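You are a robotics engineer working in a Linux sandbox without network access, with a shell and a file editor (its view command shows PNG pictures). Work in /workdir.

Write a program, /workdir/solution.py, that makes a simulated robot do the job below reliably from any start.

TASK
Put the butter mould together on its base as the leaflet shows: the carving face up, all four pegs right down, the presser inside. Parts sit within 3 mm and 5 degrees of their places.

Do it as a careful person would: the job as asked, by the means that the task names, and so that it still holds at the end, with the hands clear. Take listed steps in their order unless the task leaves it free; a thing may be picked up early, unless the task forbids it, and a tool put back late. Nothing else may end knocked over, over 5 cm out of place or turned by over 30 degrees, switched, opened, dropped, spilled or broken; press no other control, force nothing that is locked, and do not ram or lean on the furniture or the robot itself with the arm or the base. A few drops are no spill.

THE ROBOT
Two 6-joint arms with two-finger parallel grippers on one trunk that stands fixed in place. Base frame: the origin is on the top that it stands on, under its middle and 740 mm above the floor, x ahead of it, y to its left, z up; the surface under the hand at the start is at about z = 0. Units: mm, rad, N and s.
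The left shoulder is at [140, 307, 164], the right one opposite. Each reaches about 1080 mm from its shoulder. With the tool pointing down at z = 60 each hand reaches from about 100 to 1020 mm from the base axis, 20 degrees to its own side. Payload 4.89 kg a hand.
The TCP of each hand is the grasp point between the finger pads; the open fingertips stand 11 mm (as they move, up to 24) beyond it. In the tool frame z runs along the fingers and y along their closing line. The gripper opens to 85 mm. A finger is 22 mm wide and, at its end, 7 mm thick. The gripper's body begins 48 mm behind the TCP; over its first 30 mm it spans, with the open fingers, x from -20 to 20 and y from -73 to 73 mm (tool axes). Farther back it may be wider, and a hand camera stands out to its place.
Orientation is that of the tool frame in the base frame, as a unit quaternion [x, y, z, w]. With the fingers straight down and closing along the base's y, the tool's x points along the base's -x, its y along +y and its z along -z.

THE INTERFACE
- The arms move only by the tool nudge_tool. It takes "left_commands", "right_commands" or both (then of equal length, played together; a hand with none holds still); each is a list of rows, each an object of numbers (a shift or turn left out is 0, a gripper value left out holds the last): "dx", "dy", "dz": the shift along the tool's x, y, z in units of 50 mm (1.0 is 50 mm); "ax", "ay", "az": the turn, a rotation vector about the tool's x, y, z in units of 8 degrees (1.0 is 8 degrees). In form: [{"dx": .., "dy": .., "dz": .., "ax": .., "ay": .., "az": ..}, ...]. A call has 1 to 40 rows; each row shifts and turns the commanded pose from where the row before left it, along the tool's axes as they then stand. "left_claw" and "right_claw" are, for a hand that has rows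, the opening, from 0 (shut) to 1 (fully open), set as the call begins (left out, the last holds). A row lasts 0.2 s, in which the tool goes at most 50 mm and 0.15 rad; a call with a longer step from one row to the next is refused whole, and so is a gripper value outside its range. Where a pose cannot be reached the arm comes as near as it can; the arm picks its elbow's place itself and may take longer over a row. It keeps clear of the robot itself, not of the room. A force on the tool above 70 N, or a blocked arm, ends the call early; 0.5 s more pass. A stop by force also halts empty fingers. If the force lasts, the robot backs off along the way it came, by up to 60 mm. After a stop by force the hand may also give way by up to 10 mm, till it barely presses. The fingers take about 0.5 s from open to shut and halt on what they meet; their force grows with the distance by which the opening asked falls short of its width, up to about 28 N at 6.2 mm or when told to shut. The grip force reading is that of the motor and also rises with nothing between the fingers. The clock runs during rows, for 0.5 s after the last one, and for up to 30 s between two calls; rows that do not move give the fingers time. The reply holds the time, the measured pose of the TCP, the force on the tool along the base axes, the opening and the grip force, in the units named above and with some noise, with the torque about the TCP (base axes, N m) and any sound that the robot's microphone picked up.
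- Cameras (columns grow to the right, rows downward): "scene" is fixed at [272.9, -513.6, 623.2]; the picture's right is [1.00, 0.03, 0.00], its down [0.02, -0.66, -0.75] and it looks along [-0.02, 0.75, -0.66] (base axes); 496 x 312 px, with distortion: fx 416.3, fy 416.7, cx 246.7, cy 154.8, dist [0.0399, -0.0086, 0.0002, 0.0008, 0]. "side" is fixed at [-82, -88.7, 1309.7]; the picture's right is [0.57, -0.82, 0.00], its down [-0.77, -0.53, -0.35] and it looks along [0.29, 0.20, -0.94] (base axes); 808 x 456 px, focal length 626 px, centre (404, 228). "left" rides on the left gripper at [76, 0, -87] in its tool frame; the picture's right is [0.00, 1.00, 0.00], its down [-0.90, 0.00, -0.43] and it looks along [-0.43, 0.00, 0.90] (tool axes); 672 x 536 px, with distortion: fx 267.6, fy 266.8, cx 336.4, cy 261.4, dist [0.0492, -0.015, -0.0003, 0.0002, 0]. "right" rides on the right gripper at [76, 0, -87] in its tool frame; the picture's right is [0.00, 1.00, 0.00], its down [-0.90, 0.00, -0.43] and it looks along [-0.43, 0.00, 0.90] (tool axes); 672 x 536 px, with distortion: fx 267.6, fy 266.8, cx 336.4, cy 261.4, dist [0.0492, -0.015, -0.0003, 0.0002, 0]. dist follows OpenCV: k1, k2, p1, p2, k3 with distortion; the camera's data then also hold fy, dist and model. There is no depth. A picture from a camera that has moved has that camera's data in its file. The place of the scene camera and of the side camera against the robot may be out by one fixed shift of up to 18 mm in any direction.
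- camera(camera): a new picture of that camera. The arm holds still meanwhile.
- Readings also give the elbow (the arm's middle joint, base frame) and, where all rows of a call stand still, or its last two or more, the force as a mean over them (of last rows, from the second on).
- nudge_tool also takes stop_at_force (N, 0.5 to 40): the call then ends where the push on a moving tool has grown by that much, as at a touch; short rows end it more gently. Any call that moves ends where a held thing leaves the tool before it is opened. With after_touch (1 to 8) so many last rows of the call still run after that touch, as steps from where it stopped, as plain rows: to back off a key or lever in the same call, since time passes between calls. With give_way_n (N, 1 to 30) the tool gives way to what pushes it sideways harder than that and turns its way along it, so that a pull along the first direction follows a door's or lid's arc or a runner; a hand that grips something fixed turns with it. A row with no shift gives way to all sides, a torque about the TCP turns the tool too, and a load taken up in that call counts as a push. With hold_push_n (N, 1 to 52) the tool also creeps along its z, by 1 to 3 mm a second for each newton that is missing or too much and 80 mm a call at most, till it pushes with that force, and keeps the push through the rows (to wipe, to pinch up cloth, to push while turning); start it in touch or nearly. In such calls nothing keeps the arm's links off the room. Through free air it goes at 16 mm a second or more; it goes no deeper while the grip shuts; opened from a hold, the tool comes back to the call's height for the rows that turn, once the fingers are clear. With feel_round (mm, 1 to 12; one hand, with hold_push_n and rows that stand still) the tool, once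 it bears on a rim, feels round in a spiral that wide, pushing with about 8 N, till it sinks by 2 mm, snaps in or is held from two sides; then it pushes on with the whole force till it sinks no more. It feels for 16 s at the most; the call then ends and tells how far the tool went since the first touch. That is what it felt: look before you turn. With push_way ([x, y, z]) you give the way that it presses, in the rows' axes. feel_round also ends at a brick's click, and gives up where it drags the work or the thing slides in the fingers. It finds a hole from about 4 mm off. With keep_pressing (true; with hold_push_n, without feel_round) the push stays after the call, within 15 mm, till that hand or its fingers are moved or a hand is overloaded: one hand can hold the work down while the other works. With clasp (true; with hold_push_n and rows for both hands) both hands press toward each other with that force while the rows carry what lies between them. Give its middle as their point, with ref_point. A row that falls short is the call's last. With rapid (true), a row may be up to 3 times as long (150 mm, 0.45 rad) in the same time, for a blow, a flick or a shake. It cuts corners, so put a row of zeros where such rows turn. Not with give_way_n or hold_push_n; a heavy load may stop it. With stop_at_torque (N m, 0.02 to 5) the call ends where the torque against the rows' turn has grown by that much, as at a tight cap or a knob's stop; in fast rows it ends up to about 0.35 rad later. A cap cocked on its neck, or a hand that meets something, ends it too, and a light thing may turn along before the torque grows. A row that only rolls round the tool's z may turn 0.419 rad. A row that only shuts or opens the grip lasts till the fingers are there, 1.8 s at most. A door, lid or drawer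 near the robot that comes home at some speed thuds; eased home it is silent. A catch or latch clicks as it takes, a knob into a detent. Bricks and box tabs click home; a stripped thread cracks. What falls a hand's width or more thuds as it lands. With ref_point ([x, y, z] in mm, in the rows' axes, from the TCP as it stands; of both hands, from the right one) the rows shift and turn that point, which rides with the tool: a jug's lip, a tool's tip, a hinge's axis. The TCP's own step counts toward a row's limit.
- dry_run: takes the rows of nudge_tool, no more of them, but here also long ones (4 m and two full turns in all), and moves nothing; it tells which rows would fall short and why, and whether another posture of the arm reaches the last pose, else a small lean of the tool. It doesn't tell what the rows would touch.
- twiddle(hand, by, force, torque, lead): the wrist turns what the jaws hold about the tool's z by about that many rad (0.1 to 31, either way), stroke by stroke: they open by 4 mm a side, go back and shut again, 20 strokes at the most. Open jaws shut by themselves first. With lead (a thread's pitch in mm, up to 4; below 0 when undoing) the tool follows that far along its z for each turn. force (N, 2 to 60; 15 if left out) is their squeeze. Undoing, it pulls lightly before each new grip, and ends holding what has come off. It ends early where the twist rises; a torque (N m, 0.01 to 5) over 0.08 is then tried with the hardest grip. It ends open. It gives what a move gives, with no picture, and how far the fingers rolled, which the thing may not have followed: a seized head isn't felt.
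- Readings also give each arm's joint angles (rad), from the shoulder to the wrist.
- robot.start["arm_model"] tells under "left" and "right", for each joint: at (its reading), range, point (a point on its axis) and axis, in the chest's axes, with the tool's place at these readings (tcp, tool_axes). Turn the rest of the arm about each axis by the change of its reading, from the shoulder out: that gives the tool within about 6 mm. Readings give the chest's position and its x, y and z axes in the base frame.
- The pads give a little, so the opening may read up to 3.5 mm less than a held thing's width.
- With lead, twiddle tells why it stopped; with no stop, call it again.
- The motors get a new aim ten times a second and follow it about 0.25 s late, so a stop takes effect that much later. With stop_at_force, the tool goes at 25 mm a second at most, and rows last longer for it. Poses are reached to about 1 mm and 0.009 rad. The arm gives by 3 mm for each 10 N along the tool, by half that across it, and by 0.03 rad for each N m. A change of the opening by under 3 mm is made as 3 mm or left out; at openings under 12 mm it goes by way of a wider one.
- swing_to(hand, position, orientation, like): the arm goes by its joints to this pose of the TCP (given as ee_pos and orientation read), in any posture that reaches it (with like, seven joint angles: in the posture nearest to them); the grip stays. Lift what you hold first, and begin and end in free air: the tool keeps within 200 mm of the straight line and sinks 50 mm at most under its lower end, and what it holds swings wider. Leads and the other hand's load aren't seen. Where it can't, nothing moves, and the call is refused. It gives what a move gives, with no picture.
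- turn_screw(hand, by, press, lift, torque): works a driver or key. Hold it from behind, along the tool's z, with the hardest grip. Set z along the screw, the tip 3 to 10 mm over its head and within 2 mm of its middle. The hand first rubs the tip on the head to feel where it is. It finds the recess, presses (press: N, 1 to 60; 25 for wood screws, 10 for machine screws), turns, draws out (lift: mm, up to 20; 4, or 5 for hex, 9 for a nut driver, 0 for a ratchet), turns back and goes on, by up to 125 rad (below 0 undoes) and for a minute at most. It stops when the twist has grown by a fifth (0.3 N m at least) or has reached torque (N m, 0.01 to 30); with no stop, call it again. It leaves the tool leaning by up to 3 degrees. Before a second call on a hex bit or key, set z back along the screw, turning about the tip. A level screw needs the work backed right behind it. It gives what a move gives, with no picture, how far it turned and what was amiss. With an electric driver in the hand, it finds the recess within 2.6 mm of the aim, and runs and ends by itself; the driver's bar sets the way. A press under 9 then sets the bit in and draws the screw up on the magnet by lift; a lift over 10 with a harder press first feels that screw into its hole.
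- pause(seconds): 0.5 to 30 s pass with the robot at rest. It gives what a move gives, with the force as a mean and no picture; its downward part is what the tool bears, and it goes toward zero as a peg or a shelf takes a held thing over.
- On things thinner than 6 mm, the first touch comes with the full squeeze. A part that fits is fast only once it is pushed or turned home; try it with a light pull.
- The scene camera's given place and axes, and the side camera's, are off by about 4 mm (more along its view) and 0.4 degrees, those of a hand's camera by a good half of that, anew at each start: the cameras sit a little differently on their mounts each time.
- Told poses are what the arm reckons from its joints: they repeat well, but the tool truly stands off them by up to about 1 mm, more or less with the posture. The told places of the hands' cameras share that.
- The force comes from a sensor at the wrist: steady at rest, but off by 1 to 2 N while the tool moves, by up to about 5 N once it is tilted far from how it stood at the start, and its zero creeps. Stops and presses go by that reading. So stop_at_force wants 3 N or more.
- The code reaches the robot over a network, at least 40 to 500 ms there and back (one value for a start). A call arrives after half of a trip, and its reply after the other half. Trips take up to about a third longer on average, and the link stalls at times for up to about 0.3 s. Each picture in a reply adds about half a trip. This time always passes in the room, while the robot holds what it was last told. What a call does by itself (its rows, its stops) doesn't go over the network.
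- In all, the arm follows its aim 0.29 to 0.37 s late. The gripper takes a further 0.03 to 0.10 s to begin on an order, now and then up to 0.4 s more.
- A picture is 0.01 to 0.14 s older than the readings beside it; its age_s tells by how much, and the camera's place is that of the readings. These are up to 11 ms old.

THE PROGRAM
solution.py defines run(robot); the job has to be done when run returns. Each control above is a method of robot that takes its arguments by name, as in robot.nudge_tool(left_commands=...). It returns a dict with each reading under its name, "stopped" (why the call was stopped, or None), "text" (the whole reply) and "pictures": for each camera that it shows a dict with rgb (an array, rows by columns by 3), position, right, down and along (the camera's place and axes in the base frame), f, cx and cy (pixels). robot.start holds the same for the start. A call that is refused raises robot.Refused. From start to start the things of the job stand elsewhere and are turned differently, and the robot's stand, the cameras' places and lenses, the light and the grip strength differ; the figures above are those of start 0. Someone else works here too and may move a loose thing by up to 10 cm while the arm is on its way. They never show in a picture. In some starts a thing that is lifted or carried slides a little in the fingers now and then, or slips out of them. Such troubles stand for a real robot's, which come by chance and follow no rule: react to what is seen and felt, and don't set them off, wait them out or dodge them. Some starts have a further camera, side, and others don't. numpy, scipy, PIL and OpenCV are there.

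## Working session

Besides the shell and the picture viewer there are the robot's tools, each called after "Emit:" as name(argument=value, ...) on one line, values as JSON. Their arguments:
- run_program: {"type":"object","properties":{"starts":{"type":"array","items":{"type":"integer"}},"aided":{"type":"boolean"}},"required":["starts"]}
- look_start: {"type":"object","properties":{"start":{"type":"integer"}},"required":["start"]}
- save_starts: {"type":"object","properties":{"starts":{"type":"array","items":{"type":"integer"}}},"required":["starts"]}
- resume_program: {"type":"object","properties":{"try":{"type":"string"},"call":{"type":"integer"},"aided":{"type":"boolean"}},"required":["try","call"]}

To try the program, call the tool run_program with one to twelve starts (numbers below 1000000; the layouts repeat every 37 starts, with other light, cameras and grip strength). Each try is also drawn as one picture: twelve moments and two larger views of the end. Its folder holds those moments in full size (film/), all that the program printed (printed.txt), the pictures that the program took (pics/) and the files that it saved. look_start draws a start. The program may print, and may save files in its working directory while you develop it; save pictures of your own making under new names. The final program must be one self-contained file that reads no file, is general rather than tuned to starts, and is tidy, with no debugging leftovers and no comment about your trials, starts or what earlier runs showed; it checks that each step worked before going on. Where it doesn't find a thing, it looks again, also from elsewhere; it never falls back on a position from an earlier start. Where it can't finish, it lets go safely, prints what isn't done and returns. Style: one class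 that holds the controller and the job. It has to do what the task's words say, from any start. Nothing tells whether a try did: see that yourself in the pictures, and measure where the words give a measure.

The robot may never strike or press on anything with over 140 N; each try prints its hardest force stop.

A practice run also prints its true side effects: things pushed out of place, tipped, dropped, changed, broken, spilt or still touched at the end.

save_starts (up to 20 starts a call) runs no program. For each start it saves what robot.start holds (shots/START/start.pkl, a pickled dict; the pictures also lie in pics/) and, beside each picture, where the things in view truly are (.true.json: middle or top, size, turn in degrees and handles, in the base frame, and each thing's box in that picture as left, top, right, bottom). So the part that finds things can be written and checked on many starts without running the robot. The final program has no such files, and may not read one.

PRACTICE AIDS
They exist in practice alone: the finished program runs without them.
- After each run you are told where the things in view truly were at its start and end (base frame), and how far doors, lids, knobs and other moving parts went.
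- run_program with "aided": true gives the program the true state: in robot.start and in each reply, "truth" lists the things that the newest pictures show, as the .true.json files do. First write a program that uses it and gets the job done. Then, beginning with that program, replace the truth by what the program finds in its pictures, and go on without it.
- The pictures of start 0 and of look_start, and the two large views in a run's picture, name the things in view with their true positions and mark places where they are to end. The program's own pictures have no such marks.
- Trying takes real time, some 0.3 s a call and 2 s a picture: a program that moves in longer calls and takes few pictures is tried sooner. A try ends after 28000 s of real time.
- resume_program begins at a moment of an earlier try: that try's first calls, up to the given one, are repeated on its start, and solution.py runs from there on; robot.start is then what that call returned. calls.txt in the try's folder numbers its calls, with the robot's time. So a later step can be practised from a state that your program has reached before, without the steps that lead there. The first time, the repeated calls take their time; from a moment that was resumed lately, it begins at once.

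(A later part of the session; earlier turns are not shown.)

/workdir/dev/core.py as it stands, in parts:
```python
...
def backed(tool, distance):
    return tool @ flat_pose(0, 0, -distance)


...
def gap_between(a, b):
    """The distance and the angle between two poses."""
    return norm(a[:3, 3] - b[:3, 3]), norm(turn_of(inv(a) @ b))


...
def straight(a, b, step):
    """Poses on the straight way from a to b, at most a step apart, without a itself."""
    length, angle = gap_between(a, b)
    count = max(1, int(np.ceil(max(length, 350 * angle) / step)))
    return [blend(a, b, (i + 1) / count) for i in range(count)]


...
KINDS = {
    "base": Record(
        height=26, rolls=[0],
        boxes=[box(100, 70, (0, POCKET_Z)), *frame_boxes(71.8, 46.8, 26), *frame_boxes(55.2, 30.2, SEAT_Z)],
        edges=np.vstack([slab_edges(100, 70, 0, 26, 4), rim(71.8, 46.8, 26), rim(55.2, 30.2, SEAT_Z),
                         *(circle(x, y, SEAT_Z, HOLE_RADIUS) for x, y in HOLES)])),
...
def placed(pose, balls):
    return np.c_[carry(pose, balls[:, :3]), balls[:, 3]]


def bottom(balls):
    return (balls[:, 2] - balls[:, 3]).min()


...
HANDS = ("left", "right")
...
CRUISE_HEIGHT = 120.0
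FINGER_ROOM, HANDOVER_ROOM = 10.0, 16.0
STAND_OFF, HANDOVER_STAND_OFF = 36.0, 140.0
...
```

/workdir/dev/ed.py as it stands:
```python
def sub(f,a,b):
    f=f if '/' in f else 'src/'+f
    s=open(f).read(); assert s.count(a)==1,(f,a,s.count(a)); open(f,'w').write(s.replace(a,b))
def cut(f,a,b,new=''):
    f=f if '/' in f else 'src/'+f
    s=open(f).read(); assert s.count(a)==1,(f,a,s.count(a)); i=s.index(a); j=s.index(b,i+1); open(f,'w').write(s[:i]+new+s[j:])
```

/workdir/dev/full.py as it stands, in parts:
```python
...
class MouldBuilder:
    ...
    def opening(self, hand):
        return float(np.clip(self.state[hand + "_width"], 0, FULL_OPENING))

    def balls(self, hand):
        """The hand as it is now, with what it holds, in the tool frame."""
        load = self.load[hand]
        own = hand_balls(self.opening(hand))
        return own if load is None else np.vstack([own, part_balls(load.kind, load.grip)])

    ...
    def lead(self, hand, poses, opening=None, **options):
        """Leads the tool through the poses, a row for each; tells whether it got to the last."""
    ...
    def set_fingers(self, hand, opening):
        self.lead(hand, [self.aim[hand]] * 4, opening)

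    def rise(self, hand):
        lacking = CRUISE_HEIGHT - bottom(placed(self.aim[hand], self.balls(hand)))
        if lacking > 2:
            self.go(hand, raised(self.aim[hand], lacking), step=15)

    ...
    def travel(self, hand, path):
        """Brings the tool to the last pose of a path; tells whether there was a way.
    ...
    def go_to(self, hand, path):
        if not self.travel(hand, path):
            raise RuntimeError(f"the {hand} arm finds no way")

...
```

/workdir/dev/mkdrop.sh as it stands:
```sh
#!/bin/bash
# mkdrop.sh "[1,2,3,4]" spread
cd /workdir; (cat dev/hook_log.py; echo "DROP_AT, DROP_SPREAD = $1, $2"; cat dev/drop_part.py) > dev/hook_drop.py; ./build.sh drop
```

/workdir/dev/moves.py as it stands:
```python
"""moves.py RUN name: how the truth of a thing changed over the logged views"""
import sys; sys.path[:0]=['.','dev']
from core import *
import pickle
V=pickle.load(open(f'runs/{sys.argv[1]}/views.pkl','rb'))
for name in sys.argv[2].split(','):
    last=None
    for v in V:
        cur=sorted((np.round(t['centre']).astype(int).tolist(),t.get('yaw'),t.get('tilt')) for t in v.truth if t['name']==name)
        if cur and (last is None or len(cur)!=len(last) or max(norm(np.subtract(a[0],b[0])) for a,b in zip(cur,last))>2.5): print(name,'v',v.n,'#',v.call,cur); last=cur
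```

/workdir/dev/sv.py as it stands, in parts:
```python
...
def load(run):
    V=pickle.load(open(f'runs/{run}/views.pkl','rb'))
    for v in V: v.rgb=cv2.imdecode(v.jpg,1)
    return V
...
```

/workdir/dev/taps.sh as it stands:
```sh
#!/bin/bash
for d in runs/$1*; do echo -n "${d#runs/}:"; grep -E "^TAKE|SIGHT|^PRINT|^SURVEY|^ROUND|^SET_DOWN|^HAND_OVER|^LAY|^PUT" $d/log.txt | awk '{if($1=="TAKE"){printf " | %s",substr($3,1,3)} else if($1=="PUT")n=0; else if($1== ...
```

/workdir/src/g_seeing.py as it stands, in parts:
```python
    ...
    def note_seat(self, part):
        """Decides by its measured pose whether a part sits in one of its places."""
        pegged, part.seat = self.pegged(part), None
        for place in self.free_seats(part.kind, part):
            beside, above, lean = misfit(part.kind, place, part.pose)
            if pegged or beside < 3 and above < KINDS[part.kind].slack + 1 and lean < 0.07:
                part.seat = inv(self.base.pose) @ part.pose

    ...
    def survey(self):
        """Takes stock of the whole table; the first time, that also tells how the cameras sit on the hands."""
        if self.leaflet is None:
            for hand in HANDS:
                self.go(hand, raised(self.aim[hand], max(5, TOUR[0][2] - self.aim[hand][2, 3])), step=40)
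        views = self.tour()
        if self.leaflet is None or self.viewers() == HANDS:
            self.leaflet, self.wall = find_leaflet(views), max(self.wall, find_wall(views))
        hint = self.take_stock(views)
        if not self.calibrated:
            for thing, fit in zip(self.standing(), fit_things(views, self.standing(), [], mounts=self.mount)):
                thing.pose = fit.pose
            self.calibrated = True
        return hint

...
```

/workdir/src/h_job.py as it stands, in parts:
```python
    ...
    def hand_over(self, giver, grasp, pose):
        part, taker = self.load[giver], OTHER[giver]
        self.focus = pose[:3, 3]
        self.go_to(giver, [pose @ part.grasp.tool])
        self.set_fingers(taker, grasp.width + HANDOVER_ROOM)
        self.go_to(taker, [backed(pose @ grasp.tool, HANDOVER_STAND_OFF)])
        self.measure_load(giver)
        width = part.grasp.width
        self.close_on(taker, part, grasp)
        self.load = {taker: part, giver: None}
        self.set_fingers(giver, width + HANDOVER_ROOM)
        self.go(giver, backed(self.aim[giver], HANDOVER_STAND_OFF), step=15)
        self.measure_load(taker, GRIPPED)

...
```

```bash
cd /workdir; dev/taps.sh 027; grep -n "DROP" runs/027*/log.txt; grep -c leant runs/027*/log.txt;  sed -n '/^DROP/,$p' runs/027_start24/log.txt | grep -v "fit " | cut -c1-330 | head -60
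```

```text
027_start18: SURVEY | pla [ dropped plate] ROUND | pla 0.3 | end -0.0 | end 0.5 | sid -0.0 | sid 0.3 | peg 0.2 | peg 0.6 | peg 0.7 | peg 0.3 | pre -0.8 ROUND [ The mould is put together.]
027_start19: SURVEY | pla [ dropped plate] ROUND | pla 0.3 | end 0.2 | end 0.3 | sid 28.8 -0.0 | sid 0.5 | peg -0.7 | peg 63.9 -0.9 | peg -0.6 | peg 63.7 -1.0 | pre -0.8 ROUND [ The mould is put together.]
027_start24: SURVEY | pla 0.7 | end 0.4 | end 0.3 | sid 26.4 26.8 -0.2 | sid 1.1 | peg 0.7 [ the peg isn't seen to sit right] ROUND | peg -0.5 | peg 0.5 | peg [ dropped peg] [ the left arm was stopped on its way] [ the left arm was stopped on its way] [ the left arm was stopped on its way] [ the left arm was stopped on its way] [ the left arm was stopped on its way] [ the left arm was stopped on its way] [ the left arm was stopped on its way] [ Not in place: peg, presser]
027_start28: SURVEY | pla [ the plate slipped out of the right hand] ROUND | pla [ dropped plate] ROUND | pla 0.4 | end 0.1 | end [ the end board slipped out of the left hand] ROUND SURVEY | end 0.8 | sid 0.1 | sid 0.5 | peg -0.1 | peg 0.2 | peg -0.3 | peg -0.4 | pre -0.8 ROUND [ The mould is put together.]
027_start29: SURVEY | pla [ the plate slipped out of the right hand] ROUND | pla [ dropped plate] ROUND | pla 0.3 | end 0.2 | end -0.2 | sid 0.4 | sid 0.5 | peg 0.1 | peg 16.8 0.7 | peg 0.1 | peg 1.0 | pre 0.1 ROUND [ The mould is put together.]
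027_start32: SURVEY | pla [ dropped plate] ROUND | pla 0.1 | end -0.0 | end 6.3 3.9 0.5 | sid [ the side board slipped out of the left hand] ROUND | sid HAND_OVER [ the left arm finds no way] ROUND HAND_OVER 0.8 | sid -0.1 | peg 1.0 | peg 1.3 | peg 0.8 | peg 0.4 | pre [ the presser slipped out of the left hand] ROUND | peg 0.4 | pre 0.8 ROUND | peg 65.3 65.2 65.1 65.3 65.0 65.1 64.9 65.1 [ the peg doesn't go into its place] ROUND 63.8 33.1 -0.9 ROUND | peg -0.4 ROUND [ The mould is put together.]
runs/027_start18/log.txt:80:DROP plate [-8.76  9.56]
runs/027_start19/log.txt:80:DROP plate [-15.81 -11.22]
runs/027_start24/log.txt:836:DROP peg [-5.01 51.08]
runs/027_start28/log.txt:138:DROP plate [-9.7   2.47]
runs/027_start29/log.txt:147:DROP plate [-13.26 -28.88]
runs/027_start32/log.txt:80:DROP plate [  0.59 -21.29]
runs/027_start18/log.txt:0
runs/027_start19/log.txt:0
runs/027_start24/log.txt:0
runs/027_start28/log.txt:0
runs/027_start29/log.txt:0
runs/027_start32/log.txt:0
DROP peg [-5.01 51.08]
  #272 t592.8 r rows3  pos [248.5 314.6 218.5] F [ 0.4 -0.6  0. ] w 14.8 g 24 
      TEXT head pan, tilt: [0.365, 1.047]
  #273 t593.9 r rows2 {'right_c': 0.24} pos [259.  313.9 221.5] F [-0.3 -0.6 -0.1] w 20.9 g 0 
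      TEXT head pan, tilt: [0.365, 1.047] | heard: thud
  #274 t595.4 r rows4 {'right_c': 0.24} pos [258.8 313.9 221.6] F [-0.1 -0.1  0.1] w 20.9 g 0 
      TEXT head pan, tilt: [0.365, 1.047]
PRINT dropped peg
REVIEW
  #275 t597.0 l rows4 {'left_cl': 0.3} pos [  4.7 586.2 694.2] F [-0.2  0.5 -1. ] w 25.6 g 0 
      TEXT head pan, tilt: [0.365, 1.047]
  #276 t598.7 l rows16  pos [  5.  586.4 738.6] F [ 0.2  0.8 -0.2] w 25.6 g 0 
      TEXT left hand out of reach, approached as far as the arm can: row 5 (row 5: joint 3 at its end (1 is at the shoulder); short by 6.0 mm and 0.0 rad) | head pan, tilt: [0.365, 1.047]
  #277 t600.2 l rows4  pos [  4.9 586.4 738.3] F [ 0.4  0.8 -0.1] w 25.6 g 0 
      TEXT head pan, tilt: [0.365, 1.047]
PRINT the left arm was stopped on its way
REVIEW
  #278 t601.8 l rows4 {'left_cl': 0.35} pos [  4.9 586.4 738.3] F [ 0.4  0.7 -0.3] w 29.5 g 0 
      TEXT head pan, tilt: [0.365, 1.047]
  #279 t602.8 l rows16  pos [  4.9 586.4 738.3] F [ 0.3  1.2 -0.5] w 29.5 g 0 
      TEXT left hand out of reach, approached as far as the arm can: row 1 (row 1: joint 3 at its end (1 is at the shoulder); short by 10.0 mm and 0.0 rad) | head pan, tilt: [0.365, 1.047]
  #280 t604.3 l rows4  pos [  4.9 586.4 738.3] F [ 0.2  0.7 -0.5] w 29.5 g 0 
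      TEXT head pan, tilt: [0.365, 1.047]
PRINT the left arm was stopped on its way
REVIEW
  #281 t605.8 l rows4 {'left_cl': 0.39} pos [  4.9 586.5 738.3] F [ 0.   1.1 -0.1] w 33.6 g 0 
      TEXT head pan, tilt: [0.365, 1.047]
  #282 t606.7 l rows16  pos [  4.9 586.5 738.3] F [ 0.4  1.  -0.3] w 33.6 g 0 
      TEXT left hand out of reach, approached as far as the arm can: row 1 (row 1: joint 3 at its end (1 is at the shoulder); short by 10.0 mm and 0.0 rad) | head pan, tilt: [0.365, 1.047]
  #283 t608.3 l rows4  pos [  4.9 586.5 738.3] F [ 0.2  0.7 -0.4] w 33.6 g 0 
      TEXT head pan, tilt: [0.365, 1.047]
PRINT the left arm was stopped on its way
REVIEW
  #284 t609.8 l rows4 {'left_cl': 0.44} pos [  4.9 586.5 738.3] F [ 0.1  0.9 -0.1] w 37.7 g 0 
      TEXT head pan, tilt: [0.365, 1.047]
  #285 t610.7 l rows16  pos [  4.9 586.5 738.3] F [ 0.2  0.8 -0.5] w 37.7 g 0 
      TEXT left hand out of reach, approached as far as the arm can: row 1 (row 1: joint 3 at its end (1 is at the shoulder); short by 10.0 mm and 0.0 rad) | head pan, tilt: [0.365, 1.047]
  #286 t612.2 l rows4  pos [  4.9 586.5 738.3] F [ 0.4  1.  -0.1] w 37.7 g 0 
      TEXT head pan, tilt: [0.365, 1.047]
PRINT the left arm was stopped on its way
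REVIEW
  #287 t614.0 l rows4 {'left_cl': 0.49} pos [  4.9 586.5 738.3] F [ 0.   0.7 -0.4] w 42.0 g 0 
      TEXT head pan, tilt: [0.365, 1.047]
  #288 t614.9 l rows16  pos [  4.9 586.5 738.3] F [ 0.   1.1 -0.4] w 42.0 g 0 
      TEXT left hand out of reach, approached as far as the arm can: row 1 (row 1: joint 3 at its end (1 is at the shoulder); short by 10.0 mm and 0.0 rad) | head pan, tilt: [0.365, 1.047]
  #289 t616.4 l rows4  pos [  4.9 586.5 738.3] F [ 0.4  1.1 -0.3] w 42.0 g 0 
      TEXT head pan, tilt: [0.365, 1.047]
PRINT the left arm was stopped on its way
  #290 t617.9 l rows4 {'left_cl': 0.54} pos [  4.9 586.5 738.3] F [ 0.3  0.9 -0.3] w 46.1 g 0 
      TEXT head pan, tilt: [0.365, 1.047]
  #291 t618.8 l rows16  pos [  4.9 586.5 738.3] F [ 0.3  0.7 -0.2] w 46.1 g 0 
      TEXT left hand out of reach, approached as far as the arm can: row 1 (row 1: joint 3 at its end (1 is at the shoulder); short by 10.0 mm and 0.0 rad) | head pan, tilt: [0.365, 1.047]
  #292 t620.4 l rows4  pos [  4.9 586.5 738.3] F [ 0.4  0.9 -0.4] w 46.1 g 0 
      TEXT head pan, tilt: [0.365, 1.047]
PRINT the left arm was stopped on its way
  #293 t622.1 l rows4 {'left_cl': 0.59} pos [  4.2 586.1 739.2] F [ 0.   0.8 -0.7] w 50.0 g 0 
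      TEXT head pan, tilt: [0.365, 1.047]
  #294 t623.0 l rows16  pos [  4.2 586.2 739.2] F [-0.1  0.7 -0.6] w 50.0 g 0 
      TEXT left hand out of reach, approached as far as the arm can: row 1 (row 1: joint 3 at its end (1 is at the shoulder); short by 10.0 mm and 0.0 rad) | head pan, tilt: [0.365, 1.047]
  #295 t624.5 l rows4  pos [  4.2 586.2 739.2] F [ 0.2  1.  -0.5] w 50.0 g 0 
```

```bash
cd /workdir && grep -nE "^[A-Z]|SEARCH|took|PRINT|SEAT|refit peg|SIGHT" runs/027_start32/log.txt | sed -n '/presser slipped/,$p' | grep -vE "TRAVEL|SEAT (plate|side|end)" | cut -c1-150 | head -120
```

```text
887:PRINT the presser slipped out of the left hand
888:REVIEW
889:ROUND [ 268.4 -102.9  215.9]
910:STOCK views [105, 106, 107, 108, 109, 110]
912:    refit peg block a0.92 n788 at [ 416.8  -169.47   18.56] step [-0.13  0.4  -1.45 -0.13 -0.1  -0.17]
922:    refit peg a0.66 n60 at [361.88 140.75  53.21] step [ 0.29  0.11 -1.02 -0.09  0.32  0.  ]
923:    refit peg a0.93 n163 at [351.33  15.39  52.7 ] step [-0.17  1.   -1.28 -0.    0.27  0.  ]
924:    SEAT peg [2.24 0.13 1.15] True
925:    refit peg a0.86 n163 at [273.68  23.56  52.72] step [ 0.09  0.35 -1.24 -0.11 -0.31  0.  ]
926:    SEAT peg [1.91 0.18 1.2 ] True
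928:    refit peg a0.92 n170 at [284.95 149.57  52.99] step [ 1.61  0.96 -1.67  0.18 -0.9   0.  ]
929:    SEAT peg [3.05 0.31 1.9 ] False
930:    SEARCH presser a0.85 m1.34 at [ 248.73 -143.32   41.98] up [0. 0. 1.]
931:   took 3 s missing [] undone ['peg', 'presser'] wall 795.0
932:FETCH peg
933:TAKE left peg w15 c0.0 tilt0
949:PUT left
957:    SIGHT peg h 109.6 [ -0.99   1.24 109.63   0.19   0.28   0.05]
964:    SIGHT peg h 80.9 [-0.33 -0.75 80.86 -0.1  -0.11  0.07]
973:    SIGHT peg h 0.4 [ 0.92 -0.65  0.39 -0.02  0.05 -0.32]
979:    SEAT peg [0.89 0.25 0.64] True
982:FETCH presser
983:TAKE left presser w32 c0.0 tilt0
999:PUT left
1006:    SIGHT presser h 88.6 [ 1.3  -0.38 88.57  0.02  0.02 -0.14]
1012:    SIGHT presser h 65.9 [-0.77 -0.97 65.78 -0.03  0.09  0.29]
1024:    SIGHT presser h 0.8 [ 1.44 -0.3  -0.11 -0.14 -0.85  0.04]
1030:    SEAT presser [1.3  1.33 0.53] True
1032:REVIEW
1033:ROUND [318.16  81.76  12.82]
1053:STOCK views [125, 126, 127, 128, 129, 130]
1055:    refit peg block a0.83 n678 at [ 417.63 -169.78   18.38] step [-0.49 -0.71 -0.18  0.12  0.03  0.18]
1057:    SEAT presser [0.43 0.25 0.28] True
1067:    refit peg a0.82 n278 at [362.68 140.79  52.66] step [-0.56  0.31 -1.64 -0.51  0.12 -0.  ]
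1068:    SEAT peg [ 2.33 -0.11  1.34] True
1069:    refit peg a0.82 n302 at [351.81  14.86  52.84] step [ 0.7   0.67  0.13  0.62 -0.45  0.  ]
1070:    SEAT peg [3.19 0.28 1.91] False
1072:    refit peg a0.80 n455 at [274.35  23.04  53.04] step [ 0.33 -1.24  0.47 -1.12  0.22  0.  ]
1073:    SEAT peg [1.13 0.63 0.1 ] True
1075:    refit peg a0.83 n323 at [286.63 148.51  52.86] step [-0.52 -1.16 -0.01 -0.86 -0.06 -0.  ]
1076:    SEAT peg [1.7  0.24 0.65] True
1077:   took 3 s missing [] undone ['peg'] wall 795.0
1078:FETCH peg
1079:TAKE left peg w15 c0.0 tilt0
1097:PUT left
1106:    SIGHT peg h 109.4 [  0.39  -0.86 109.44  -0.47  -0.2   -0.04]
1115:    SIGHT peg h 80.1 [ 0.7   0.27 80.07 -0.01  0.18 -0.05]
1125:    SIGHT peg h 65.3 [ 0.47 -0.04 65.26  0.03  0.25 -0.1 ]
1135:    SIGHT peg h 65.2 [ 0.16 -0.02 65.22 -0.26 -0.14  0.26]
1145:    SIGHT peg h 65.1 [-0.22 -0.21 65.13 -0.33 -0.12 -0.17]
1155:    SIGHT peg h 65.3 [-0.55  0.61 65.25  0.08  0.12  0.24]
1165:    SIGHT peg h 65.0 [ 0.12 -0.72 65.05 -0.24  0.09 -0.16]
1175:    SIGHT peg h 65.1 [-0.25 -0.4  65.12  0.1   0.24  0.22]
1185:    SIGHT peg h 64.9 [ 0.16  0.7  64.93 -0.56 -0.02 -0.28]
1195:    SIGHT peg h 65.1 [ 0.39 -0.21 65.09  0.13 -0.22  0.25]
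1198:PRINT the peg doesn't go into its place
1199:REVIEW
1201:ROUND [317.59  81.69  12.75]
1228:STOCK views [144, 145, 146, 147, 148, 149]
1230:    refit peg block a0.90 n492 at [ 417.57 -169.54   18.56] step [ 0.24  0.02  0.18  0.03  0.02 -0.1 ]
1232:    SEAT presser [0.52 0.25 0.45] True
1242:    refit peg a0.90 n281 at [363.32 141.12  52.86] step [-0.13  0.52 -0.11 -0.01  0.04  0.  ]
1243:    SEAT peg [ 2.79 -0.22  1.37] True
1244:    refit peg a0.91 n288 at [274.83  23.05  53.11] step [ 0.17 -0.9  -0.4  -0.46 -0.59  0.  ]
1245:    SEAT peg [1.2  0.23 0.79] True
1246:    refit peg a0.93 n281 at [286.31 149.28  52.86] step [ 0.74  0.56 -0.27  0.34 -0.47 -0.  ]
1247:    SEAT peg [ 1.47 -0.03  0.13] True
1248:   took 2 s missing [] undone ['peg'] wall 795.0
1249:PUT left
1258:    SIGHT peg h 108.4 [ -0.68  -1.23 108.38  -0.74   1.04  -0.23]
1268:    SIGHT peg h 86.6 [ 1.25 -0.32 86.62 -0.34  0.15 -0.28]
1278:    SIGHT peg h 63.8 [-1.64 -0.31 63.84  0.02  0.28  0.19]
1289:    SIGHT peg h 33.1 [-0.01 -0.79 33.08  0.1   0.01 -0.29]
1299:    SIGHT peg h -0.9 [ 0.03 -0.63 -0.88 -0.09  0.37  0.18]
1306:    SEAT peg [1.34 1.54 1.61] True
1310:REVIEW
1311:ROUND [318.3   81.65  13.22]
1334:STOCK views [156, 157, 158, 159, 160, 161]
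1336:    refit peg block a0.95 n492 at [ 417.49 -169.75   19.38] step [-0.19  0.13  0.82  0.03 -0.03  0.09]
1338:    SEAT presser [0.45 0.21 0.51] True
1348:    refit peg a0.94 n281 at [363.02 142.    53.79] step [-0.97 -0.5  -0.06  0.44  0.   -0.  ]
1349:    SEAT peg [ 3.24 -0.27  1.65] False
1350:    refit peg a0.89 n286 at [351.09  15.99  54.11] step [ 0.02 -0.22 -1.23  0.27 -0.07  0.  ]
1351:    SEAT peg [1.56 0.31 1.34] True
1352:    refit peg a0.88 n287 at [275.15  22.45  53.81] step [ 0.01 -0.59  0.27  0.02  0.16 -0.  ]
1353:    SEAT peg [1.49 0.5  0.64] True
1354:    refit peg a0.92 n284 at [286.32 148.79  53.75] step [ 0.03 -0.11  0.22  0.03 -0.35 -0.  ]
1355:    SEAT peg [1.57 0.18 0.39] True
1356:   took 2 s missing [] undone ['peg'] wall 795.0
1357:FETCH peg
1358:TAKE right peg w15 c0.0 tilt0
1375:PUT right
1384:    SIGHT peg h 108.4 [  1.04   1.19 108.38  -0.03  -0.38   0.29]
1392:    SIGHT peg h 81.3 [ 0.16  0.04 81.32 -0.35 -0.03 -0.18]
1402:    SIGHT peg h -0.4 [-1.8   1.08 -0.36  0.12  0.26  0.19]
1409:    SEAT peg [1.85 1.53 1.28] True
1412:REVIEW
1413:ROUND [317.59  81.49  14.36]
1435:STOCK views [169, 170, 171, 172, 173, 174]
1437:    refit peg block a0.94 n543 at [ 417.57 -169.67   19.32] step [ 0.07 -0.08 -0.05  0.03 -0.02 -0.09]
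1439:    SEAT presser [0.39 0.15 0.51] True
1449:    refit peg a0.87 n282 at [363.08 142.01  53.54] step [-0.69  0.55 -1.76 -0.42 -0.09 -0.  ]
1450:    SEAT peg [ 2.69 -0.21  0.98] True
1452:    refit peg a0.84 n463 at [351.05  15.13  53.7 ] step [-0.54 -0.32 -0.39 -0.06 -0.48  0.  ]
1453:    SEAT peg [ 1.72 -0.07  1.19] True
1455:    refit peg a0.84 n430 at [275.27  22.41  53.71] step [ 0.05  0.31 -0.09  0.36 -0.23 -0.  ]
1456:    SEAT peg [1.36 0.41 0.74] True
1457:    refit peg a0.86 n284 at [286.27 148.64  53.34] step [-0.02  0.28 -0.1  -0.06 -0.02 -0.  ]
1458:    SEAT peg [1.35 0.08 0.43] True
1459:   took 3 s missing [] undone [] wall 795.0
1460:PARK left
1462:PARK right
1464:PRINT The mould is put together.
```

```bash
cd /workdir && python dev/moves.py runs/027_start32 "corner peg" 2>&1 | tail -30; cat dev/sv.py
```

```text
Traceback (most recent call last):
  File "/workdir/dev/moves.py", line 5, in <module>
    V=pickle.load(open(f'runs/{sys.argv[1]}/views.pkl','rb'))
                  ~~~~^^^^^^^^^^^^^^^^^^^^^^^^^^^^^^^^^^^^^^
FileNotFoundError: [Errno 2] No such file or directory: 'runs/runs/027_start32/views.pkl'
"""sv.py run v1 v2 ... [-z x0,y0,x1,y1,scale] [-n]: logged views with the fits drawn in"""
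import sys; sys.path[:0]=['.','dev']
from core import *
import pickle
def load(run):
    V=pickle.load(open(f'runs/{run}/views.pkl','rb'))
    for v in V: v.rgb=cv2.imdecode(v.jpg,1)
    return V
def draw(v,crop=(0,0,672,440),k=1,marks=True,fits=None):
    prepare(v); x0,y0,x1,y1=crop
    im=cv2.resize(v.rgb[y0:y1,x0:x1,::-1],None,fx=k,fy=k,interpolation=cv2.INTER_CUBIC).copy()
    im=np.clip(im*1.25,0,255).astype(np.uint8)
    if marks:
        for (t0,f,others,o),c in zip(fits or v.fits,[(0,255,0),(255,255,0),(0,255,255),(255,0,255)]*5):
            px=visible_edges(v,f.kind,f.pose,solid_of(others))[1]
            for p in ((px-[x0,y0]+.5)*k-.5): cv2.circle(im,(int(p[0]*8),int(p[1]*8)),4*int(k>1.5)+3,c,-1,cv2.LINE_AA,3)
    cv2.putText(im,f'v{v.n}',(4,16),0,.55,(255,255,255),1)
    return im
def sheet(ims,out='a.jpg',W=1400):
    n=max(1,W//ims[0].shape[1]); n=min(n,len(ims)); ims=ims+[ims[0]*0]*(-len(ims)%n)
    cv2.imwrite(out,np.vstack([np.hstack(ims[i:i+n]) for i in range(0,len(ims),n)]),[1,88])
if __name__=='__main__':
    a=sys.argv[1:]; crop=(0,0,672,440); k=1; marks='-n' not in a
    if not marks: a.remove('-n')
    if '-z' in a:
        i=a.index('-z'); z=[float(x) for x in a[i+1].split(',')]; crop=tuple(map(int,z[:4])); k=z[4]; del a[i:i+2]
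    V=load(a[0]); sheet([draw(V[int(i)],crop,k,marks) for i in a[1:]])
```

```bash
cd /workdir && sed -n '1097,1198p;1249,1306p' runs/027_start32/log.txt | grep -v TEXT | cut -c1-170 | sed 's/ \+/ /g' | grep -v "fit v.* \(plate\|end board\|presser\|peg block\)"
```

```text
PUT left
TRAVEL left
 #448 t1064.3 l rows4 pos [350.2 14.7 214.6] F [ 0.3 0.1 -0.7] w 14.8 g 43 
 #449 look v134
 fit v134 peg a0.47 n106 at [349.73 13.93 121.27] step [-0.02 -0.19 0.01 -0.11 -0. 0. ]
 fit v134 base a0.87 n146 at [317.44 81.53 -0.16] step [ 0.11 0.47 -0.25 0.01 0.02 -0.11]
 fit v134 base a0.87 n146 at [317.43 81.54 -0.26] step [ 0.01 0.01 -0.11 0. 0.01 0. ]
 fit v134 side board a0.94 n135 at [356.26 77.65 21.41] step [-0.28 -0.01 -0.23 0.04 0.04 0.01]
 SIGHT peg h 109.4 [ 0.39 -0.86 109.44 -0.47 -0.2 -0.04]
 #450 t1066.6 l rows4 pos [351.3 14.3 185. ] F [ 0.3 0.8 -1.1] w 14.8 g 43 
 #451 look v135
 fit v135 peg a0.49 n107 at [350.75 14.71 91.91] step [-0.31 0.02 -0.01 -0.02 0.16 -0. ]
 fit v135 base a0.79 n143 at [317.73 81.62 -0.13] step [ 0.11 -0.28 0.03 0.02 -0. -0. ]
 fit v135 base a0.79 n143 at [317.72 81.62 -0.11] step [ 0. 0.01 0.02 0.02 -0. -0. ]
 fit v135 side board a0.95 n126 at [356.32 77.66 21.45] step [-0.37 0.22 -0.2 -0.01 0.02 0. ]
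 SIGHT peg h 80.1 [ 0.7 0.27 80.07 -0.01 0.18 -0.05]
 #452 t1069.1 l rows5 {'stop_at': 5.0} pos [350.5 14.5 172.6] F [ 0. 0.6 -0.7] w 14.8 g 42 
 #453 t1070.7 l rows11 {'stop_at': 5.0} pos [350.6 14. 170. ] F [ 0. 0.6 -0.1] w 14.8 g 43 in row 4 (left hand): the force on the tool changed by as much
 #454 look v136
 fit v136 peg a0.72 n85 at [350.01 14.7 77.19] step [-0.2 -0.01 0.03 -0.01 0.1 -0. ]
 fit v136 base a0.71 n141 at [317.5 81.64 -0.02] step [ 0.01 0.22 0.11 0.01 -0.01 0.06]
 fit v136 base a0.71 n141 at [317.51 81.64 0.02] step [-0. -0. 0.04 0.01 -0. -0. ]
 fit v136 side board a0.93 n116 at [355.97 77.78 21.59] step [-0.33 0.36 -0.16 -0.07 0.01 -0.06]
 SIGHT peg h 65.3 [ 0.47 -0.04 65.26 0.03 0.25 -0.1 ]
 #455 t1073.0 l rows4 {'stop_at': 5.0} pos [350.6 15.1 173.2] F [ 0.5 0.1 -0.9] w 14.8 g 43 
 #456 t1074.6 l rows11 {'stop_at': 5.0} pos [350.6 15.1 169.8] F [0.6 0.2 0.5] w 14.8 g 42 in row 4 (left hand): the force on the tool changed by as much
 #457 look v137
 fit v137 peg a0.76 n82 at [349.76 15.06 77.05] step [-0.09 -0.09 -0.03 -0.06 0.05 0. ]
 fit v137 base a0.77 n141 at [317.33 81.7 -0.12] step [ 0.04 0.18 -0.1 0.02 0. 0.03]
 fit v137 base a0.77 n141 at [317.32 81.7 -0.14] step [ 0.01 0.01 -0.02 0.02 -0. 0. ]
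 fit v137 side board a0.89 n112 at [355.81 77.95 21.51] step [-0.24 0.36 -0.13 -0.03 0.01 -0.05]
 SIGHT peg h 65.2 [ 0.16 -0.02 65.22 -0.26 -0.14 0.26]
 #458 t1076.9 l rows4 {'stop_at': 5.0} pos [350.5 14.9 172.9] F [-0.3 0.3 -1.1] w 14.8 g 43 
 #459 t1078.5 l rows11 {'stop_at': 5.0} pos [350.4 15. 170. ] F [-0.2 0.5 0.1] w 14.8 g 43 in row 4 (left hand): the force on the tool changed by as much
 #460 look v138
 fit v138 peg a0.66 n84 at [349.71 14.88 76.91] step [-0.06 -0.11 -0.04 -0.07 0.03 -0. ]
 fit v138 base a0.81 n141 at [317.56 81.64 -0.16] step [-0.04 -0.24 -0.04 0.01 0. -0.09]
 fit v138 base a0.82 n141 at [317.55 81.64 -0.16] step [ 0. 0.01 -0.01 0.01 -0. 0. ]
 fit v138 side board a0.93 n116 at [356.15 77.71 21.37] step [-0.34 0.25 -0.23 -0.04 0.01 0.05]
 SIGHT peg h 65.1 [-0.22 -0.21 65.13 -0.33 -0.12 -0.17]
 #461 t1080.8 l rows4 {'stop_at': 5.0} pos [350.8 14.8 173.2] F [ 0.2 0. -1.1] w 14.8 g 43 
 #462 t1082.3 l rows11 {'stop_at': 5.0} pos [350.6 15. 169.9] F [1.2 0.4 0.2] w 14.8 g 42 in row 4 (left hand): the force on the tool changed by as much
 #463 look v139
 fit v139 peg a0.67 n85 at [350.01 15.48 76.94] step [-0.07 -0.15 -0.01 -0.09 0.04 0. ]
 fit v139 base a0.75 n141 at [317.47 81.5 -0.24] step [-0.14 0.08 -0.08 0.02 0. 0.11]
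 fit v139 base a0.75 n141 at [317.46 81.5 -0.25] step [ 0. 0.01 -0.01 0.02 -0. 0. ]
 fit v139 side board a0.93 n116 at [356.15 77.48 21.37] step [-0.5 0.16 -0.13 -0.02 -0.02 -0.03]
 SIGHT peg h 65.3 [-0.55 0.61 65.25 0.08 0.12 0.24]
 #464 t1084.4 l rows3 {'stop_at': 5.0} pos [350.2 14.2 172.7] F [ 1.3 0. -0.4] w 14.8 g 42 
 #465 t1086.0 l rows11 {'stop_at': 5.0} pos [350.4 14.1 169.9] F [ 0.3 0.2 -0.1] w 14.8 g 43 in row 4 (left hand): the force on the tool changed by as much
 #466 look v140
 fit v140 peg a0.79 n84 at [349.33 14.25 76.78] step [-0.24 0.2 -0.05 0.11 0.15 -0. ]
 fit v140 base a0.87 n141 at [317.46 81.66 -0.17] step [ 0.15 0.03 0.06 0.01 -0.01 -0.11]
 fit v140 base a0.87 n141 at [317.46 81.66 -0.15] step [-0. -0. 0.02 0.01 -0. -0. ]
 fit v140 side board a0.95 n110 at [355.79 77.71 21.45] step [-0.38 0.51 -0.11 -0.09 -0. 0.02]
 SIGHT peg h 65.0 [ 0.12 -0.72 65.05 -0.24 0.09 -0.16]
 #467 t1088.3 l rows4 {'stop_at': 5.0} pos [350.7 13.7 173. ] F [ 0.6 0.7 -1.4] w 14.8 g 43 
 #468 t1089.8 l rows11 {'stop_at': 5.0} pos [350.4 13.9 170. ] F [-0.3 0.4 0.3] w 14.8 g 43 in row 4 (left hand): the force on the tool changed by as much
 #469 look v141
 fit v141 peg a0.83 n85 at [349.58 14.75 76.91] step [-0.13 -0.03 -0.03 -0.01 0.08 0. ]
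 fit v141 base a0.73 n141 at [317.36 81.71 -0.11] step [ 0.04 0.1 0.07 0.02 -0.01 0.07]
 fit v141 base a0.73 n141 at [317.36 81.71 -0.08] step [ 0. 0. 0.03 0.02 -0. -0. ]
 fit v141 side board a0.95 n116 at [355.98 77.74 21.43] step [-0.42 0.22 -0.18 -0. 0.02 0. ]
 SIGHT peg h 65.1 [-0.25 -0.4 65.12 0.1 0.24 0.22]
 #470 t1092.1 l rows4 {'stop_at': 5.0} pos [351.7 15.6 173.3] F [-0.5 0.5 -0.9] w 14.8 g 43 
 #471 t1093.6 l rows11 {'stop_at': 5.0} pos [351.7 15.5 169.8] F [0.4 0.3 0. ] w 14.8 g 43 in row 4 (left hand): the force on the tool changed by as much
 #472 look v142
 fit v142 peg a0.67 n87 at [350.55 15.33 76.56] step [ 0.02 -0.33 -0.02 -0.18 -0.01 0. ]
 fit v142 base a0.79 n141 at [317.59 81.71 -0.25] step [ 0.02 -0.23 -0.15 0.02 0.01 -0.02]
 fit v142 base a0.79 n141 at [317.58 81.71 -0.29] step [ 0.01 0.01 -0.04 0.01 0. 0. ]
 fit v142 side board a0.94 n115 at [356.05 77.68 21.37] step [-0.48 0.39 -0.08 -0.04 -0.02 -0.04]
 SIGHT peg h 64.9 [ 0.16 0.7 64.93 -0.56 -0.02 -0.28]
 #473 t1095.9 l rows4 {'stop_at': 5.0} pos [349.8 14.3 173. ] F [ 0.3 0.5 -1.2] w 14.8 g 43 
 #474 t1097.5 l rows11 {'stop_at': 5.0} pos [350.4 14.2 170. ] F [ 0.3 0.5 -0.5] w 14.8 g 43 in row 4 (left hand): the force on the tool changed by as much
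 #475 look v143
 fit v143 peg a0.70 n88 at [350.29 14.72 76.92] step [-0.14 -0. -0.05 0.01 0.09 0. ]
 fit v143 base a0.81 n140 at [317.74 81.82 -0.04] step [ 0.13 -0.14 0.22 -0.01 -0.01 -0.01]
 fit v143 base a0.81 n140 at [317.75 81.81 0.03] step [-0.01 -0.01 0.07 0. -0. -0. ]
 fit v143 side board a0.93 n116 at [356.16 77.93 21.49] step [-0.34 0.44 -0.18 -0.03 0.03 -0.05]
 SIGHT peg h 65.1 [ 0.39 -0.21 65.09 0.13 -0.22 0.25]
 #476 t1099.8 l rows4 {'stop_at': 5.0} pos [351.4 13.8 173.1] F [-0.2 0.4 -0.9] w 14.8 g 42 
 #477 t1101.5 l rows11 {'stop_at': 5.0} pos [351.5 14.4 169.8] F [ 0.4 -0.1 -0.4] w 14.8 g 43 in row 4 (left hand): the force on the tool changed by as much
PRINT the peg doesn't go into its place
PUT left
TRAVEL left
 #493 t1148.4 l rows17 pos [350.6 16.3 214.1] F [ 0. 0.5 -0.6] w 14.8 g 43 
 #494 look v150
 fit v150 peg a0.73 n106 at [350.98 13.45 120.67] step [-0. -0. -0.05 -0. -0.01 -0. ]
 fit v150 base a0.88 n160 at [318.11 81.69 0.22] step [-0.14 -0.06 -0.26 0.04 -0. -0.07]
 fit v150 base a0.89 n162 at [318.09 81.7 0.17] step [ 0.01 0.01 -0.06 0.03 -0. 0. ]
 fit v150 side board a0.95 n111 at [356.33 77.41 21.98] step [-0. 0.09 -0.06 -0. -0.01 -0.03]
 SIGHT peg h 108.4 [ -0.68 -1.23 108.38 -0.74 1.04 -0.23]
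 #495 t1150.7 l rows4 pos [351.1 16. 186.1] F [-0.1 -0.2 -1.3] w 14.8 g 43 
 #496 look v151
 fit v151 peg a0.49 n106 at [351.55 15.11 92.55] step [ 0.01 0. -0.09 -0.02 0.02 -0. ]
 RIVAL peg a0.49->0.66 n110 [-0.31 -0.1 6.36 -0.03 0.15 -0. ]
 fit v151 base a0.79 n116 at [318.06 81.44 0.22] step [-0.26 0.02 0. 0.01 0.01 0.05]
 fit v151 base a0.79 n116 at [318.06 81.44 0.22] step [ 0. 0. -0. 0.01 0.01 0. ]
 fit v151 side board a0.91 n91 at [356.28 76.66 22.01] step [-0.53 0.06 -0.03 -0. -0. -0.04]
 SIGHT peg h 86.6 [ 1.25 -0.32 86.62 -0.34 0.15 -0.28]
 #497 t1153.7 l rows8 {'stop_at': 5.0} pos [350.1 14.6 171.8] F [ 0.4 0.4 -0.1] w 14.8 g 42 in row 8 (left hand): the force on the tool changed by as much
 #498 look v152
 fit v152 peg a0.62 n109 at [349.72 13.12 84.33] step [-0.01 -0.06 -0.02 -0.05 0.01 0. ]
 RIVAL peg a0.62->0.90 n82 [-0.01 -0.08 -8.21 -0.05 -0. 0. ]
 fit v152 base a0.78 n75 at [317.84 81.49 0.22] step [ 0.03 0.22 0. 0. -0. 0.03]
 fit v152 base a0.78 n75 at [317.84 81.49 0.22] step [ 0. 0. -0. 0. -0. -0.]
 fit v152 side board a0.91 n83 at [356.23 77.24 22. ] step [-0.01 -0.07 -0.03 0. -0. -0.06]
 SIGHT peg h 63.8 [-1.64 -0.31 63.84 0.02 0.28 0.19]
 #499 t1156.2 l rows5 {'stop_at': 5.0} pos [351.2 15.4 175.6] F [-0.4 0.1 -1.1] w 14.8 g 44 
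 #500 t1159.5 l rows11 {'stop_at': 5.0} pos [352.3 15.1 150.9] F [-0.3 0.3 -1. ] w 14.8 g 43 
 #501 t1161.5 l rows12 {'stop_at': 5.0} pos [351.6 15.3 140.8] F [-1.6 0.4 -1. ] w 14.8 g 43 in row 6 (left hand): the force on the tool changed by as much
 #502 look v153
 fit v153 peg a0.76 n49 at [351.93 14.45 45.36] step [-0.17 0.23 0.01 0.12 0.08 -0. ]
 fit v153 base a0.81 n52 at [318.07 81.79 0.22] step [ 0.32 -0.2 -0. 0.01 -0. 0.07]
 fit v153 base a0.84 n64 at [318.07 81.8 0.22] step [ 0.01 -0. -0. 0. -0. -0.01]
 fit v153 side board a0.93 n86 at [356.78 77.61 22.01] step [ 0.03 -0.37 -0.03 0.02 0. 0.06]
 SIGHT peg h 33.1 [-0.01 -0.79 33.08 0.1 0.01 -0.29]
 #503 t1165.2 l rows11 {'stop_at': 5.0} pos [351.5 16.2 150.9] F [-0.1 -0.6 -0.9] w 14.8 g 42 
 #504 t1168.5 l rows12 {'stop_at': 5.0} pos [350.4 17.3 124. ] F [-0.2 0.1 -1. ] w 14.8 g 42 
 #505 t1171.1 l rows8 {'stop_at': 5.0} pos [350.6 16.9 106.9] F [-0.1 -0.4 -0.1] w 14.8 g 44 in row 8 (left hand): the force on the tool changed by as much
 #506 look v154
 fit v154 peg a0.64 n9 at [350.75 15.38 11.4 ] step [ 0.01 -0.05 0.02 -0.01 -0. 0. ]
 fit v154 base a0.80 n41 at [317.91 81.81 0.22] step [ 0. 0.17 0. 0. -0. 0.05]
 fit v154 base a0.80 n41 at [317.91 81.81 0.22] step [ 0. 0. 0. 0. -0. 0.]
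 SIGHT peg h -0.9 [ 0.03 -0.63 -0.88 -0.09 0.37 0.18]
 #507 t1173.7 l rows4 {'left_cl': 0.26} pos [350.1 17.3 106.7] F [ 0.2 -0.4 -0.2] w 22.4 g 0 
 #508 t1175.8 l rows6 pos [349.6 16.4 143. ] F [ 0.8 0.4 -1.2] w 22.4 g 0 
 #509 look v155
 fit v155 base a0.87 n62 at [318.33 81.64 0.22] step [-0.12 -0.43 -0. -0. 0. -0.07]
 fit v155 peg a0.71 n36 at [350.74 15.64 10.97] step [ 0.21 -0.07 -1.32 -0.05 0.22 -0. ]
 RIVAL peg a0.71->0.69 n57 [ 0.49 -1.07 2.85 -1.31 0.65 -0. ]
 SEAT peg [1.34 1.54 1.61] True
```

```bash
cd /workdir && grep -B8 "isn't seen to sit" runs/027_start24/log.txt | cut -c1-170 | sed 's/ \+/ /g'; sed -n '/side board slipped/,/^PUT/p' runs/027_start32/log.txt | grep -vE "TEXT head pan, tilt: [^|]*$|refit|SEAT|look v|^TRAVEL" | cut -c1-170 | sed 's/ \+/ /g'
```

```text
 TEXT head pan, tilt: [0.365, 1.047]
 #196 t417.2 l rows6 pos [226.3 120.8 141.5] F [ 0. 0.7 -1.4] w 21.6 g 0 
 TEXT head pan, tilt: [0.365, 1.047]
 #197 look v55
 fit v55 base a0.81 n265 at [238.69 190.78 -0.78] step [-0.19 -0.08 -0.11 -0.03 -0. 0. ]
 fit v55 peg a0.66 n39 at [224.26 119.03 10.86] step [ 0.49 -0.11 -0.43 0.65 0.22 -0. ]
 RIVAL peg a0.66->0.62 n58 [-0.95 0.37 8.13 0.73 -1.41 0.01]
 SEAT peg [0.46 7.71 1.81] False
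PRINT the peg isn't seen to sit right
PRINT the side board slipped out of the left hand
REVIEW
ROUND [357.5 87.9 177. ]
 #163 t399.9 l rows17 pos [347.6 235.7 209.8] F [-0.9 0.2 -0.8] w 0.0 g 35 
 #165 t404.1 l rows14 pos [224.7 153.7 210.4] F [-0.4 -0.7 -1.2] w 0.0 g 34 
 #167 t409.8 l rows21 pos [232.3 404. 696.1] F [ 0.3 -0.1 -0.7] w 0.0 g 35 
 #168 t417.2 r rows33 pos [233.1 5.6 210.7] F [0.3 0.5 0.4] w 22.8 g 0 
 #170 t421.2 r rows13 pos [366.5 -60.5 210.7] F [0.1 0.9 0. ] w 22.8 g 0 
 #172 t430.6 r rows40 pos [490.3 22.8 209.9] F [0. 0.4 0.3] w 22.8 g 0 
 #173 t432.1 r rows3 pos [490.2 22.9 210. ] F [0.1 0.5 0.2] w 22.8 g 0 
 #175 t436.1 r rows14 pos [479.2 170.7 210.1] F [0.4 0.3 0.2] w 22.8 g 0 
STOCK views [47, 48, 49, 50, 51, 52]
 SEARCH side board a0.91 m1.36 at [442.16 113.44 8.65] up [0.97 0.23 0. ]
 took 5 s missing [] undone ['side board', 'peg', 'presser'] wall 795.0
FETCH side board
RELAYS side board
TAKE right side board w55 c16.0 tilt90
 #177 t451.3 r rows9 pos [449.1 81.8 144.6] F [ 0.5 1.3 -0.9] w 22.8 g 0 
 #178 t453.2 r rows4 {'right_c': 0.76} pos [449.1 81.9 144.6] F [ 0.4 1.5 -0.6] w 65.7 g 0 
 fit v53 base a0.86 n218 at [317.7 81.49 0.73] step [-0.1 0.32 -0.04 0.01 0.09 0.01]
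 fit v53 plate a0.95 n135 at [317.62 80.31 18.5 ] step [-0.7 0.61 -0.53 -0.04 0. -0.04]
 fit v53 end board a0.83 n117 at [311.78 18.11 22.53] step [ 0.71 0.79 -0.17 0.05 0.02 -0.21]
 fit v53 end board a0.95 n139 at [322.98 144.09 22.42] step [-0.65 -0.44 -0.35 0. 0.03 0.29]
 fit v53 side board a0.97 n145 at [415.1 106.59 8.6 ] step [-0.55 -0.05 -0.41 -0. -0.13 -0.01]
 #180 t456.1 r rows7 pos [449. 81.3 57.3] F [ 0.3 1.2 -0.1] w 65.7 g 0 
 fit v54 side board a0.93 n152 at [414.89 107.25 8.86] step [ 0.68 0.27 -0.05 -0. -0. -0.05]
 #182 t458.1 r rows3 pos [448.4 83.4 52.2] F [ 0.9 1.3 -0.2] w 65.7 g 0 
 #183 t461.6 r rows12 {'stop_at': 5.0} pos [446.3 89.8 22.6] F [ 0. 1.2 -1.1] w 65.7 g 0 
 #184 t463.5 r rows4 {'right_c': 0.0} pos [446.4 89.6 22.9] F [ 0.9 1.1 -0.6] w 55.1 g 43 
 fit v55 side board a0.88 n132 at [413.96 107.38 8.87] step [ 0.46 -0.01 -0.26 0.19 -0.14 -0.24]
 #186 t467.5 r rows13 pos [446.2 88.5 142.8] F [ 0.9 1.2 -1.7] w 55.1 g 43 
RELAYS side board
HAND_OVER right w16 c5.0 tilt0
 #187 t472.2 l rows16 pos [104.2 586.5 696. ] F [-0.2 -0.3 -0.3] w 0.0 g 35 
 #188 t479.3 r rows31 pos [194.3 268.1 182.7] F [ 1.5 -0.4 -1.6] w 55.1 g 43 
 #189 t481.2 l rows4 {'left_cl': 0.38} pos [104.4 586.4 696. ] F [-0.5 -0.1 -0.5] w 31.9 g 0 
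PRINT the left arm finds no way
REVIEW
ROUND [199.45 250. 148.43]
 #190 t490.0 l rows9 pos [ 2.6 581.9 696.6] F [ 0.3 -0.1 -0.9] w 31.9 g 0 
 #191 t493.1 r rows11 pos [ 52.1 258.3 212.1] F [ 0.4 0.1 -0.7] w 55.1 g 42 
 fit v56 side board a0.94 n94 at [ 81.53 240.45 192.29] step [ 0.13 0.34 -0.04 0.03 -0.02 0.36]
 #193 t497.2 r rows13 pos [118.2 125.3 210.9] F [ 0.4 0.3 -0.5] w 55.1 g 43 
 fit v57 side board a0.93 n132 at [148.76 141.84 191.29] step [-0.02 0.07 -0.01 0.05 -0.02 -0.16]
 #195 t501.3 r rows13 pos [266. 116.9 210.2] F [ 0.2 0.4 -0.4] w 55.1 g 43 
 fit v58 side board a0.93 n108 at [266.83 151.12 190.48] step [ 0.01 -0.04 0.03 0.01 -0.01 -0.04]
 #197 t510.8 r rows40 pos [342.6 233.9 212.3] F [0.4 0.4 0.1] w 54.7 g 42 
 #198 t512.9 r rows6 pos [347.9 240.7 210.6] F [-0.1 0.9 -1.1] w 54.7 g 43 
 fit v59 side board a0.94 n132 at [318.65 258.67 191.23] step [-0.03 0.17 0.05 0.04 0.04 0.12]
 #200 t520.2 l rows29 pos [168.4 286.4 695.8] F [ 0.9 0.2 -1. ] w 31.9 g 0 
 #201 t523.8 r rows13 pos [280.9 373.9 210.9] F [ 0.6 0.3 -0.8] w 54.7 g 42 
 fit v60 side board a0.84 n132 at [250.64 357.58 191.66] step [ 0.02 -0. -0.02 0.05 -0.02 -0.02]
STOCK views [56, 57, 58, 59, 60]
 took 1 s missing [] undone ['side board', 'peg', 'presser'] wall 795.0
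RELAYS side board
HAND_OVER right w16 c5.0 tilt0
 #203 t532.1 l rows11 pos [ 39.3 248.3 696.4] F [ 0.3 -0.4 -0.4] w 31.9 g 0 
 #204 t537.9 r rows24 pos [193.6 268.9 182.4] F [ 1.8 -0.1 -0.9] w 54.7 g 43 
 #205 t539.5 l rows4 {'left_cl': 0.38} pos [ 39.4 248.2 696.4] F [ 0.1 -0.7 -0.6] w 31.9 g 0 
 #206 t543.9 l rows17 pos [ 56. 225.5 283.3] F [-0.8 -0.7 -0.3] w 31.9 g 0 
 fit v61 side board a0.90 n105 at [199.66 248.69 148.7 ] step [-0.07 0.11 0.01 0.02 -0.04 0.09]
 #208 t546.9 l rows8 pos [134.3 223.9 205.3] F [-0.6 -0.6 -1.1] w 31.9 g 0 
 #209 t550.2 l rows12 {'stop_at': 5.0} pos [155.2 224. 183.5] F [-0.4 -1.7 0.4] w 31.9 g 0 
 #210 t552.1 l rows4 {'left_cl': 0.0} pos [154.8 224. 183.4] F [-1.9 -0.5 -0.1] w 16.0 g 43 
 #211 t554.0 r rows4 {'right_c': 0.84} pos [193.8 268.8 182.5] F [ 1.4 -0.3 -0.4] w 70.7 g 0 
 #212 t557.3 r rows12 pos [292.8 268.3 280.9] F [ 0.9 0.2 -0.7] w 70.7 g 0 
 fit v62 side board a0.88 n127 at [199.48 248.89 148.93] step [-0.17 -0.06 0.21 0.03 0.44 0.05]
PUT left
```

```bash
cd /workdir && python - <<'E'
import sys; sys.path[:0]=['dev']
from ed import *
cut('src/h_job.py', "        for hand in HANDS:\n            near_other", "        for hand in HANDS:\n            self.rise(hand)", """        meet = gap_between(*self.aim.values())[0] < HANDOVER_STAND_OFF
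        for hand in HANDS:
            if not self.load[hand] and (meet or bottom(placed(self.aim[hand], self.balls(hand))) < CRUISE_HEIGHT - 5):
                if self.opening(hand) > 2.5:
                    self.set_fingers(hand, self.opening(hand) + 4)
                clear = backed(self.aim[hand], HANDOVER_STAND_OFF if meet else STAND_OFF)
                self.lead(hand, straight(self.aim[hand], clear, 10), stop_at_force=15)
""")
sub('src/h_job.py', """        self.go_to(giver, [pose @ part.grasp.tool])
        self.set_fingers(taker, grasp.width + HANDOVER_ROOM)
        self.go_to(taker, [backed(pose @ grasp.tool, HANDOVER_STAND_OFF)])
""", """        waiting = backed(pose @ grasp.tool, HANDOVER_STAND_OFF)
        self.set_fingers(taker, grasp.width + HANDOVER_ROOM)
        self.travel(taker, [waiting])
        self.go_to(giver, [pose @ part.grasp.tool])
        self.go_to(taker, [waiting])
""")
sub('src/g_seeing.py', "beside < 3 and above < KINDS[part.kind].slack + 1 and lean < 0.07", "beside < 6 and above < KINDS[part.kind].slack + 1 and lean < 0.08")
E
sed -n 1,22p src/h_job.py; cat dev/ed.py; dev/mkdrop.sh "[5,6,7,8,9,9,9]" 20
```

```text
    # Handling parts

    def clear_hands(self):
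        """Frees an empty hand from whatever it is at, then lifts both to cruising height."""
        meet = gap_between(*self.aim.values())[0] < HANDOVER_STAND_OFF
        for hand in HANDS:
            if not self.load[hand] and (meet or bottom(placed(self.aim[hand], self.balls(hand))) < CRUISE_HEIGHT - 5):
                if self.opening(hand) > 2.5:
                    self.set_fingers(hand, self.opening(hand) + 4)
                clear = backed(self.aim[hand], HANDOVER_STAND_OFF if meet else STAND_OFF)
                self.lead(hand, straight(self.aim[hand], clear, 10), stop_at_force=15)
        for hand in HANDS:
            self.rise(hand)

    def close_on(self, hand, part, grasp):
        """Goes the last stretch to a grasp by feel and shuts the fingers on the part."""
        goal = part.pose @ grasp.tool
        self.go(hand, backed(goal, STAND_OFF - 6))
        if not self.grope(hand, goal, 2.5):
            if gap_between(self.tool(hand), goal)[0] > 3:
                raise RuntimeError(f"the fingers met something at the {part.kind}")
def sub(f,a,b):
    f=f if '/' in f else 'src/'+f
    s=open(f).read(); assert s.count(a)==1,(f,a,s.count(a)); open(f,'w').write(s.replace(a,b))
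def cut(f,a,b,new=''):
    f=f if '/' in f else 'src/'+f
    s=open(f).read(); assert s.count(a)==1,(f,a,s.count(a)); i=s.index(a); j=s.index(b,i+1); open(f,'w').write(s[:i]+new+s[j:])
long 663; long 714; 
```

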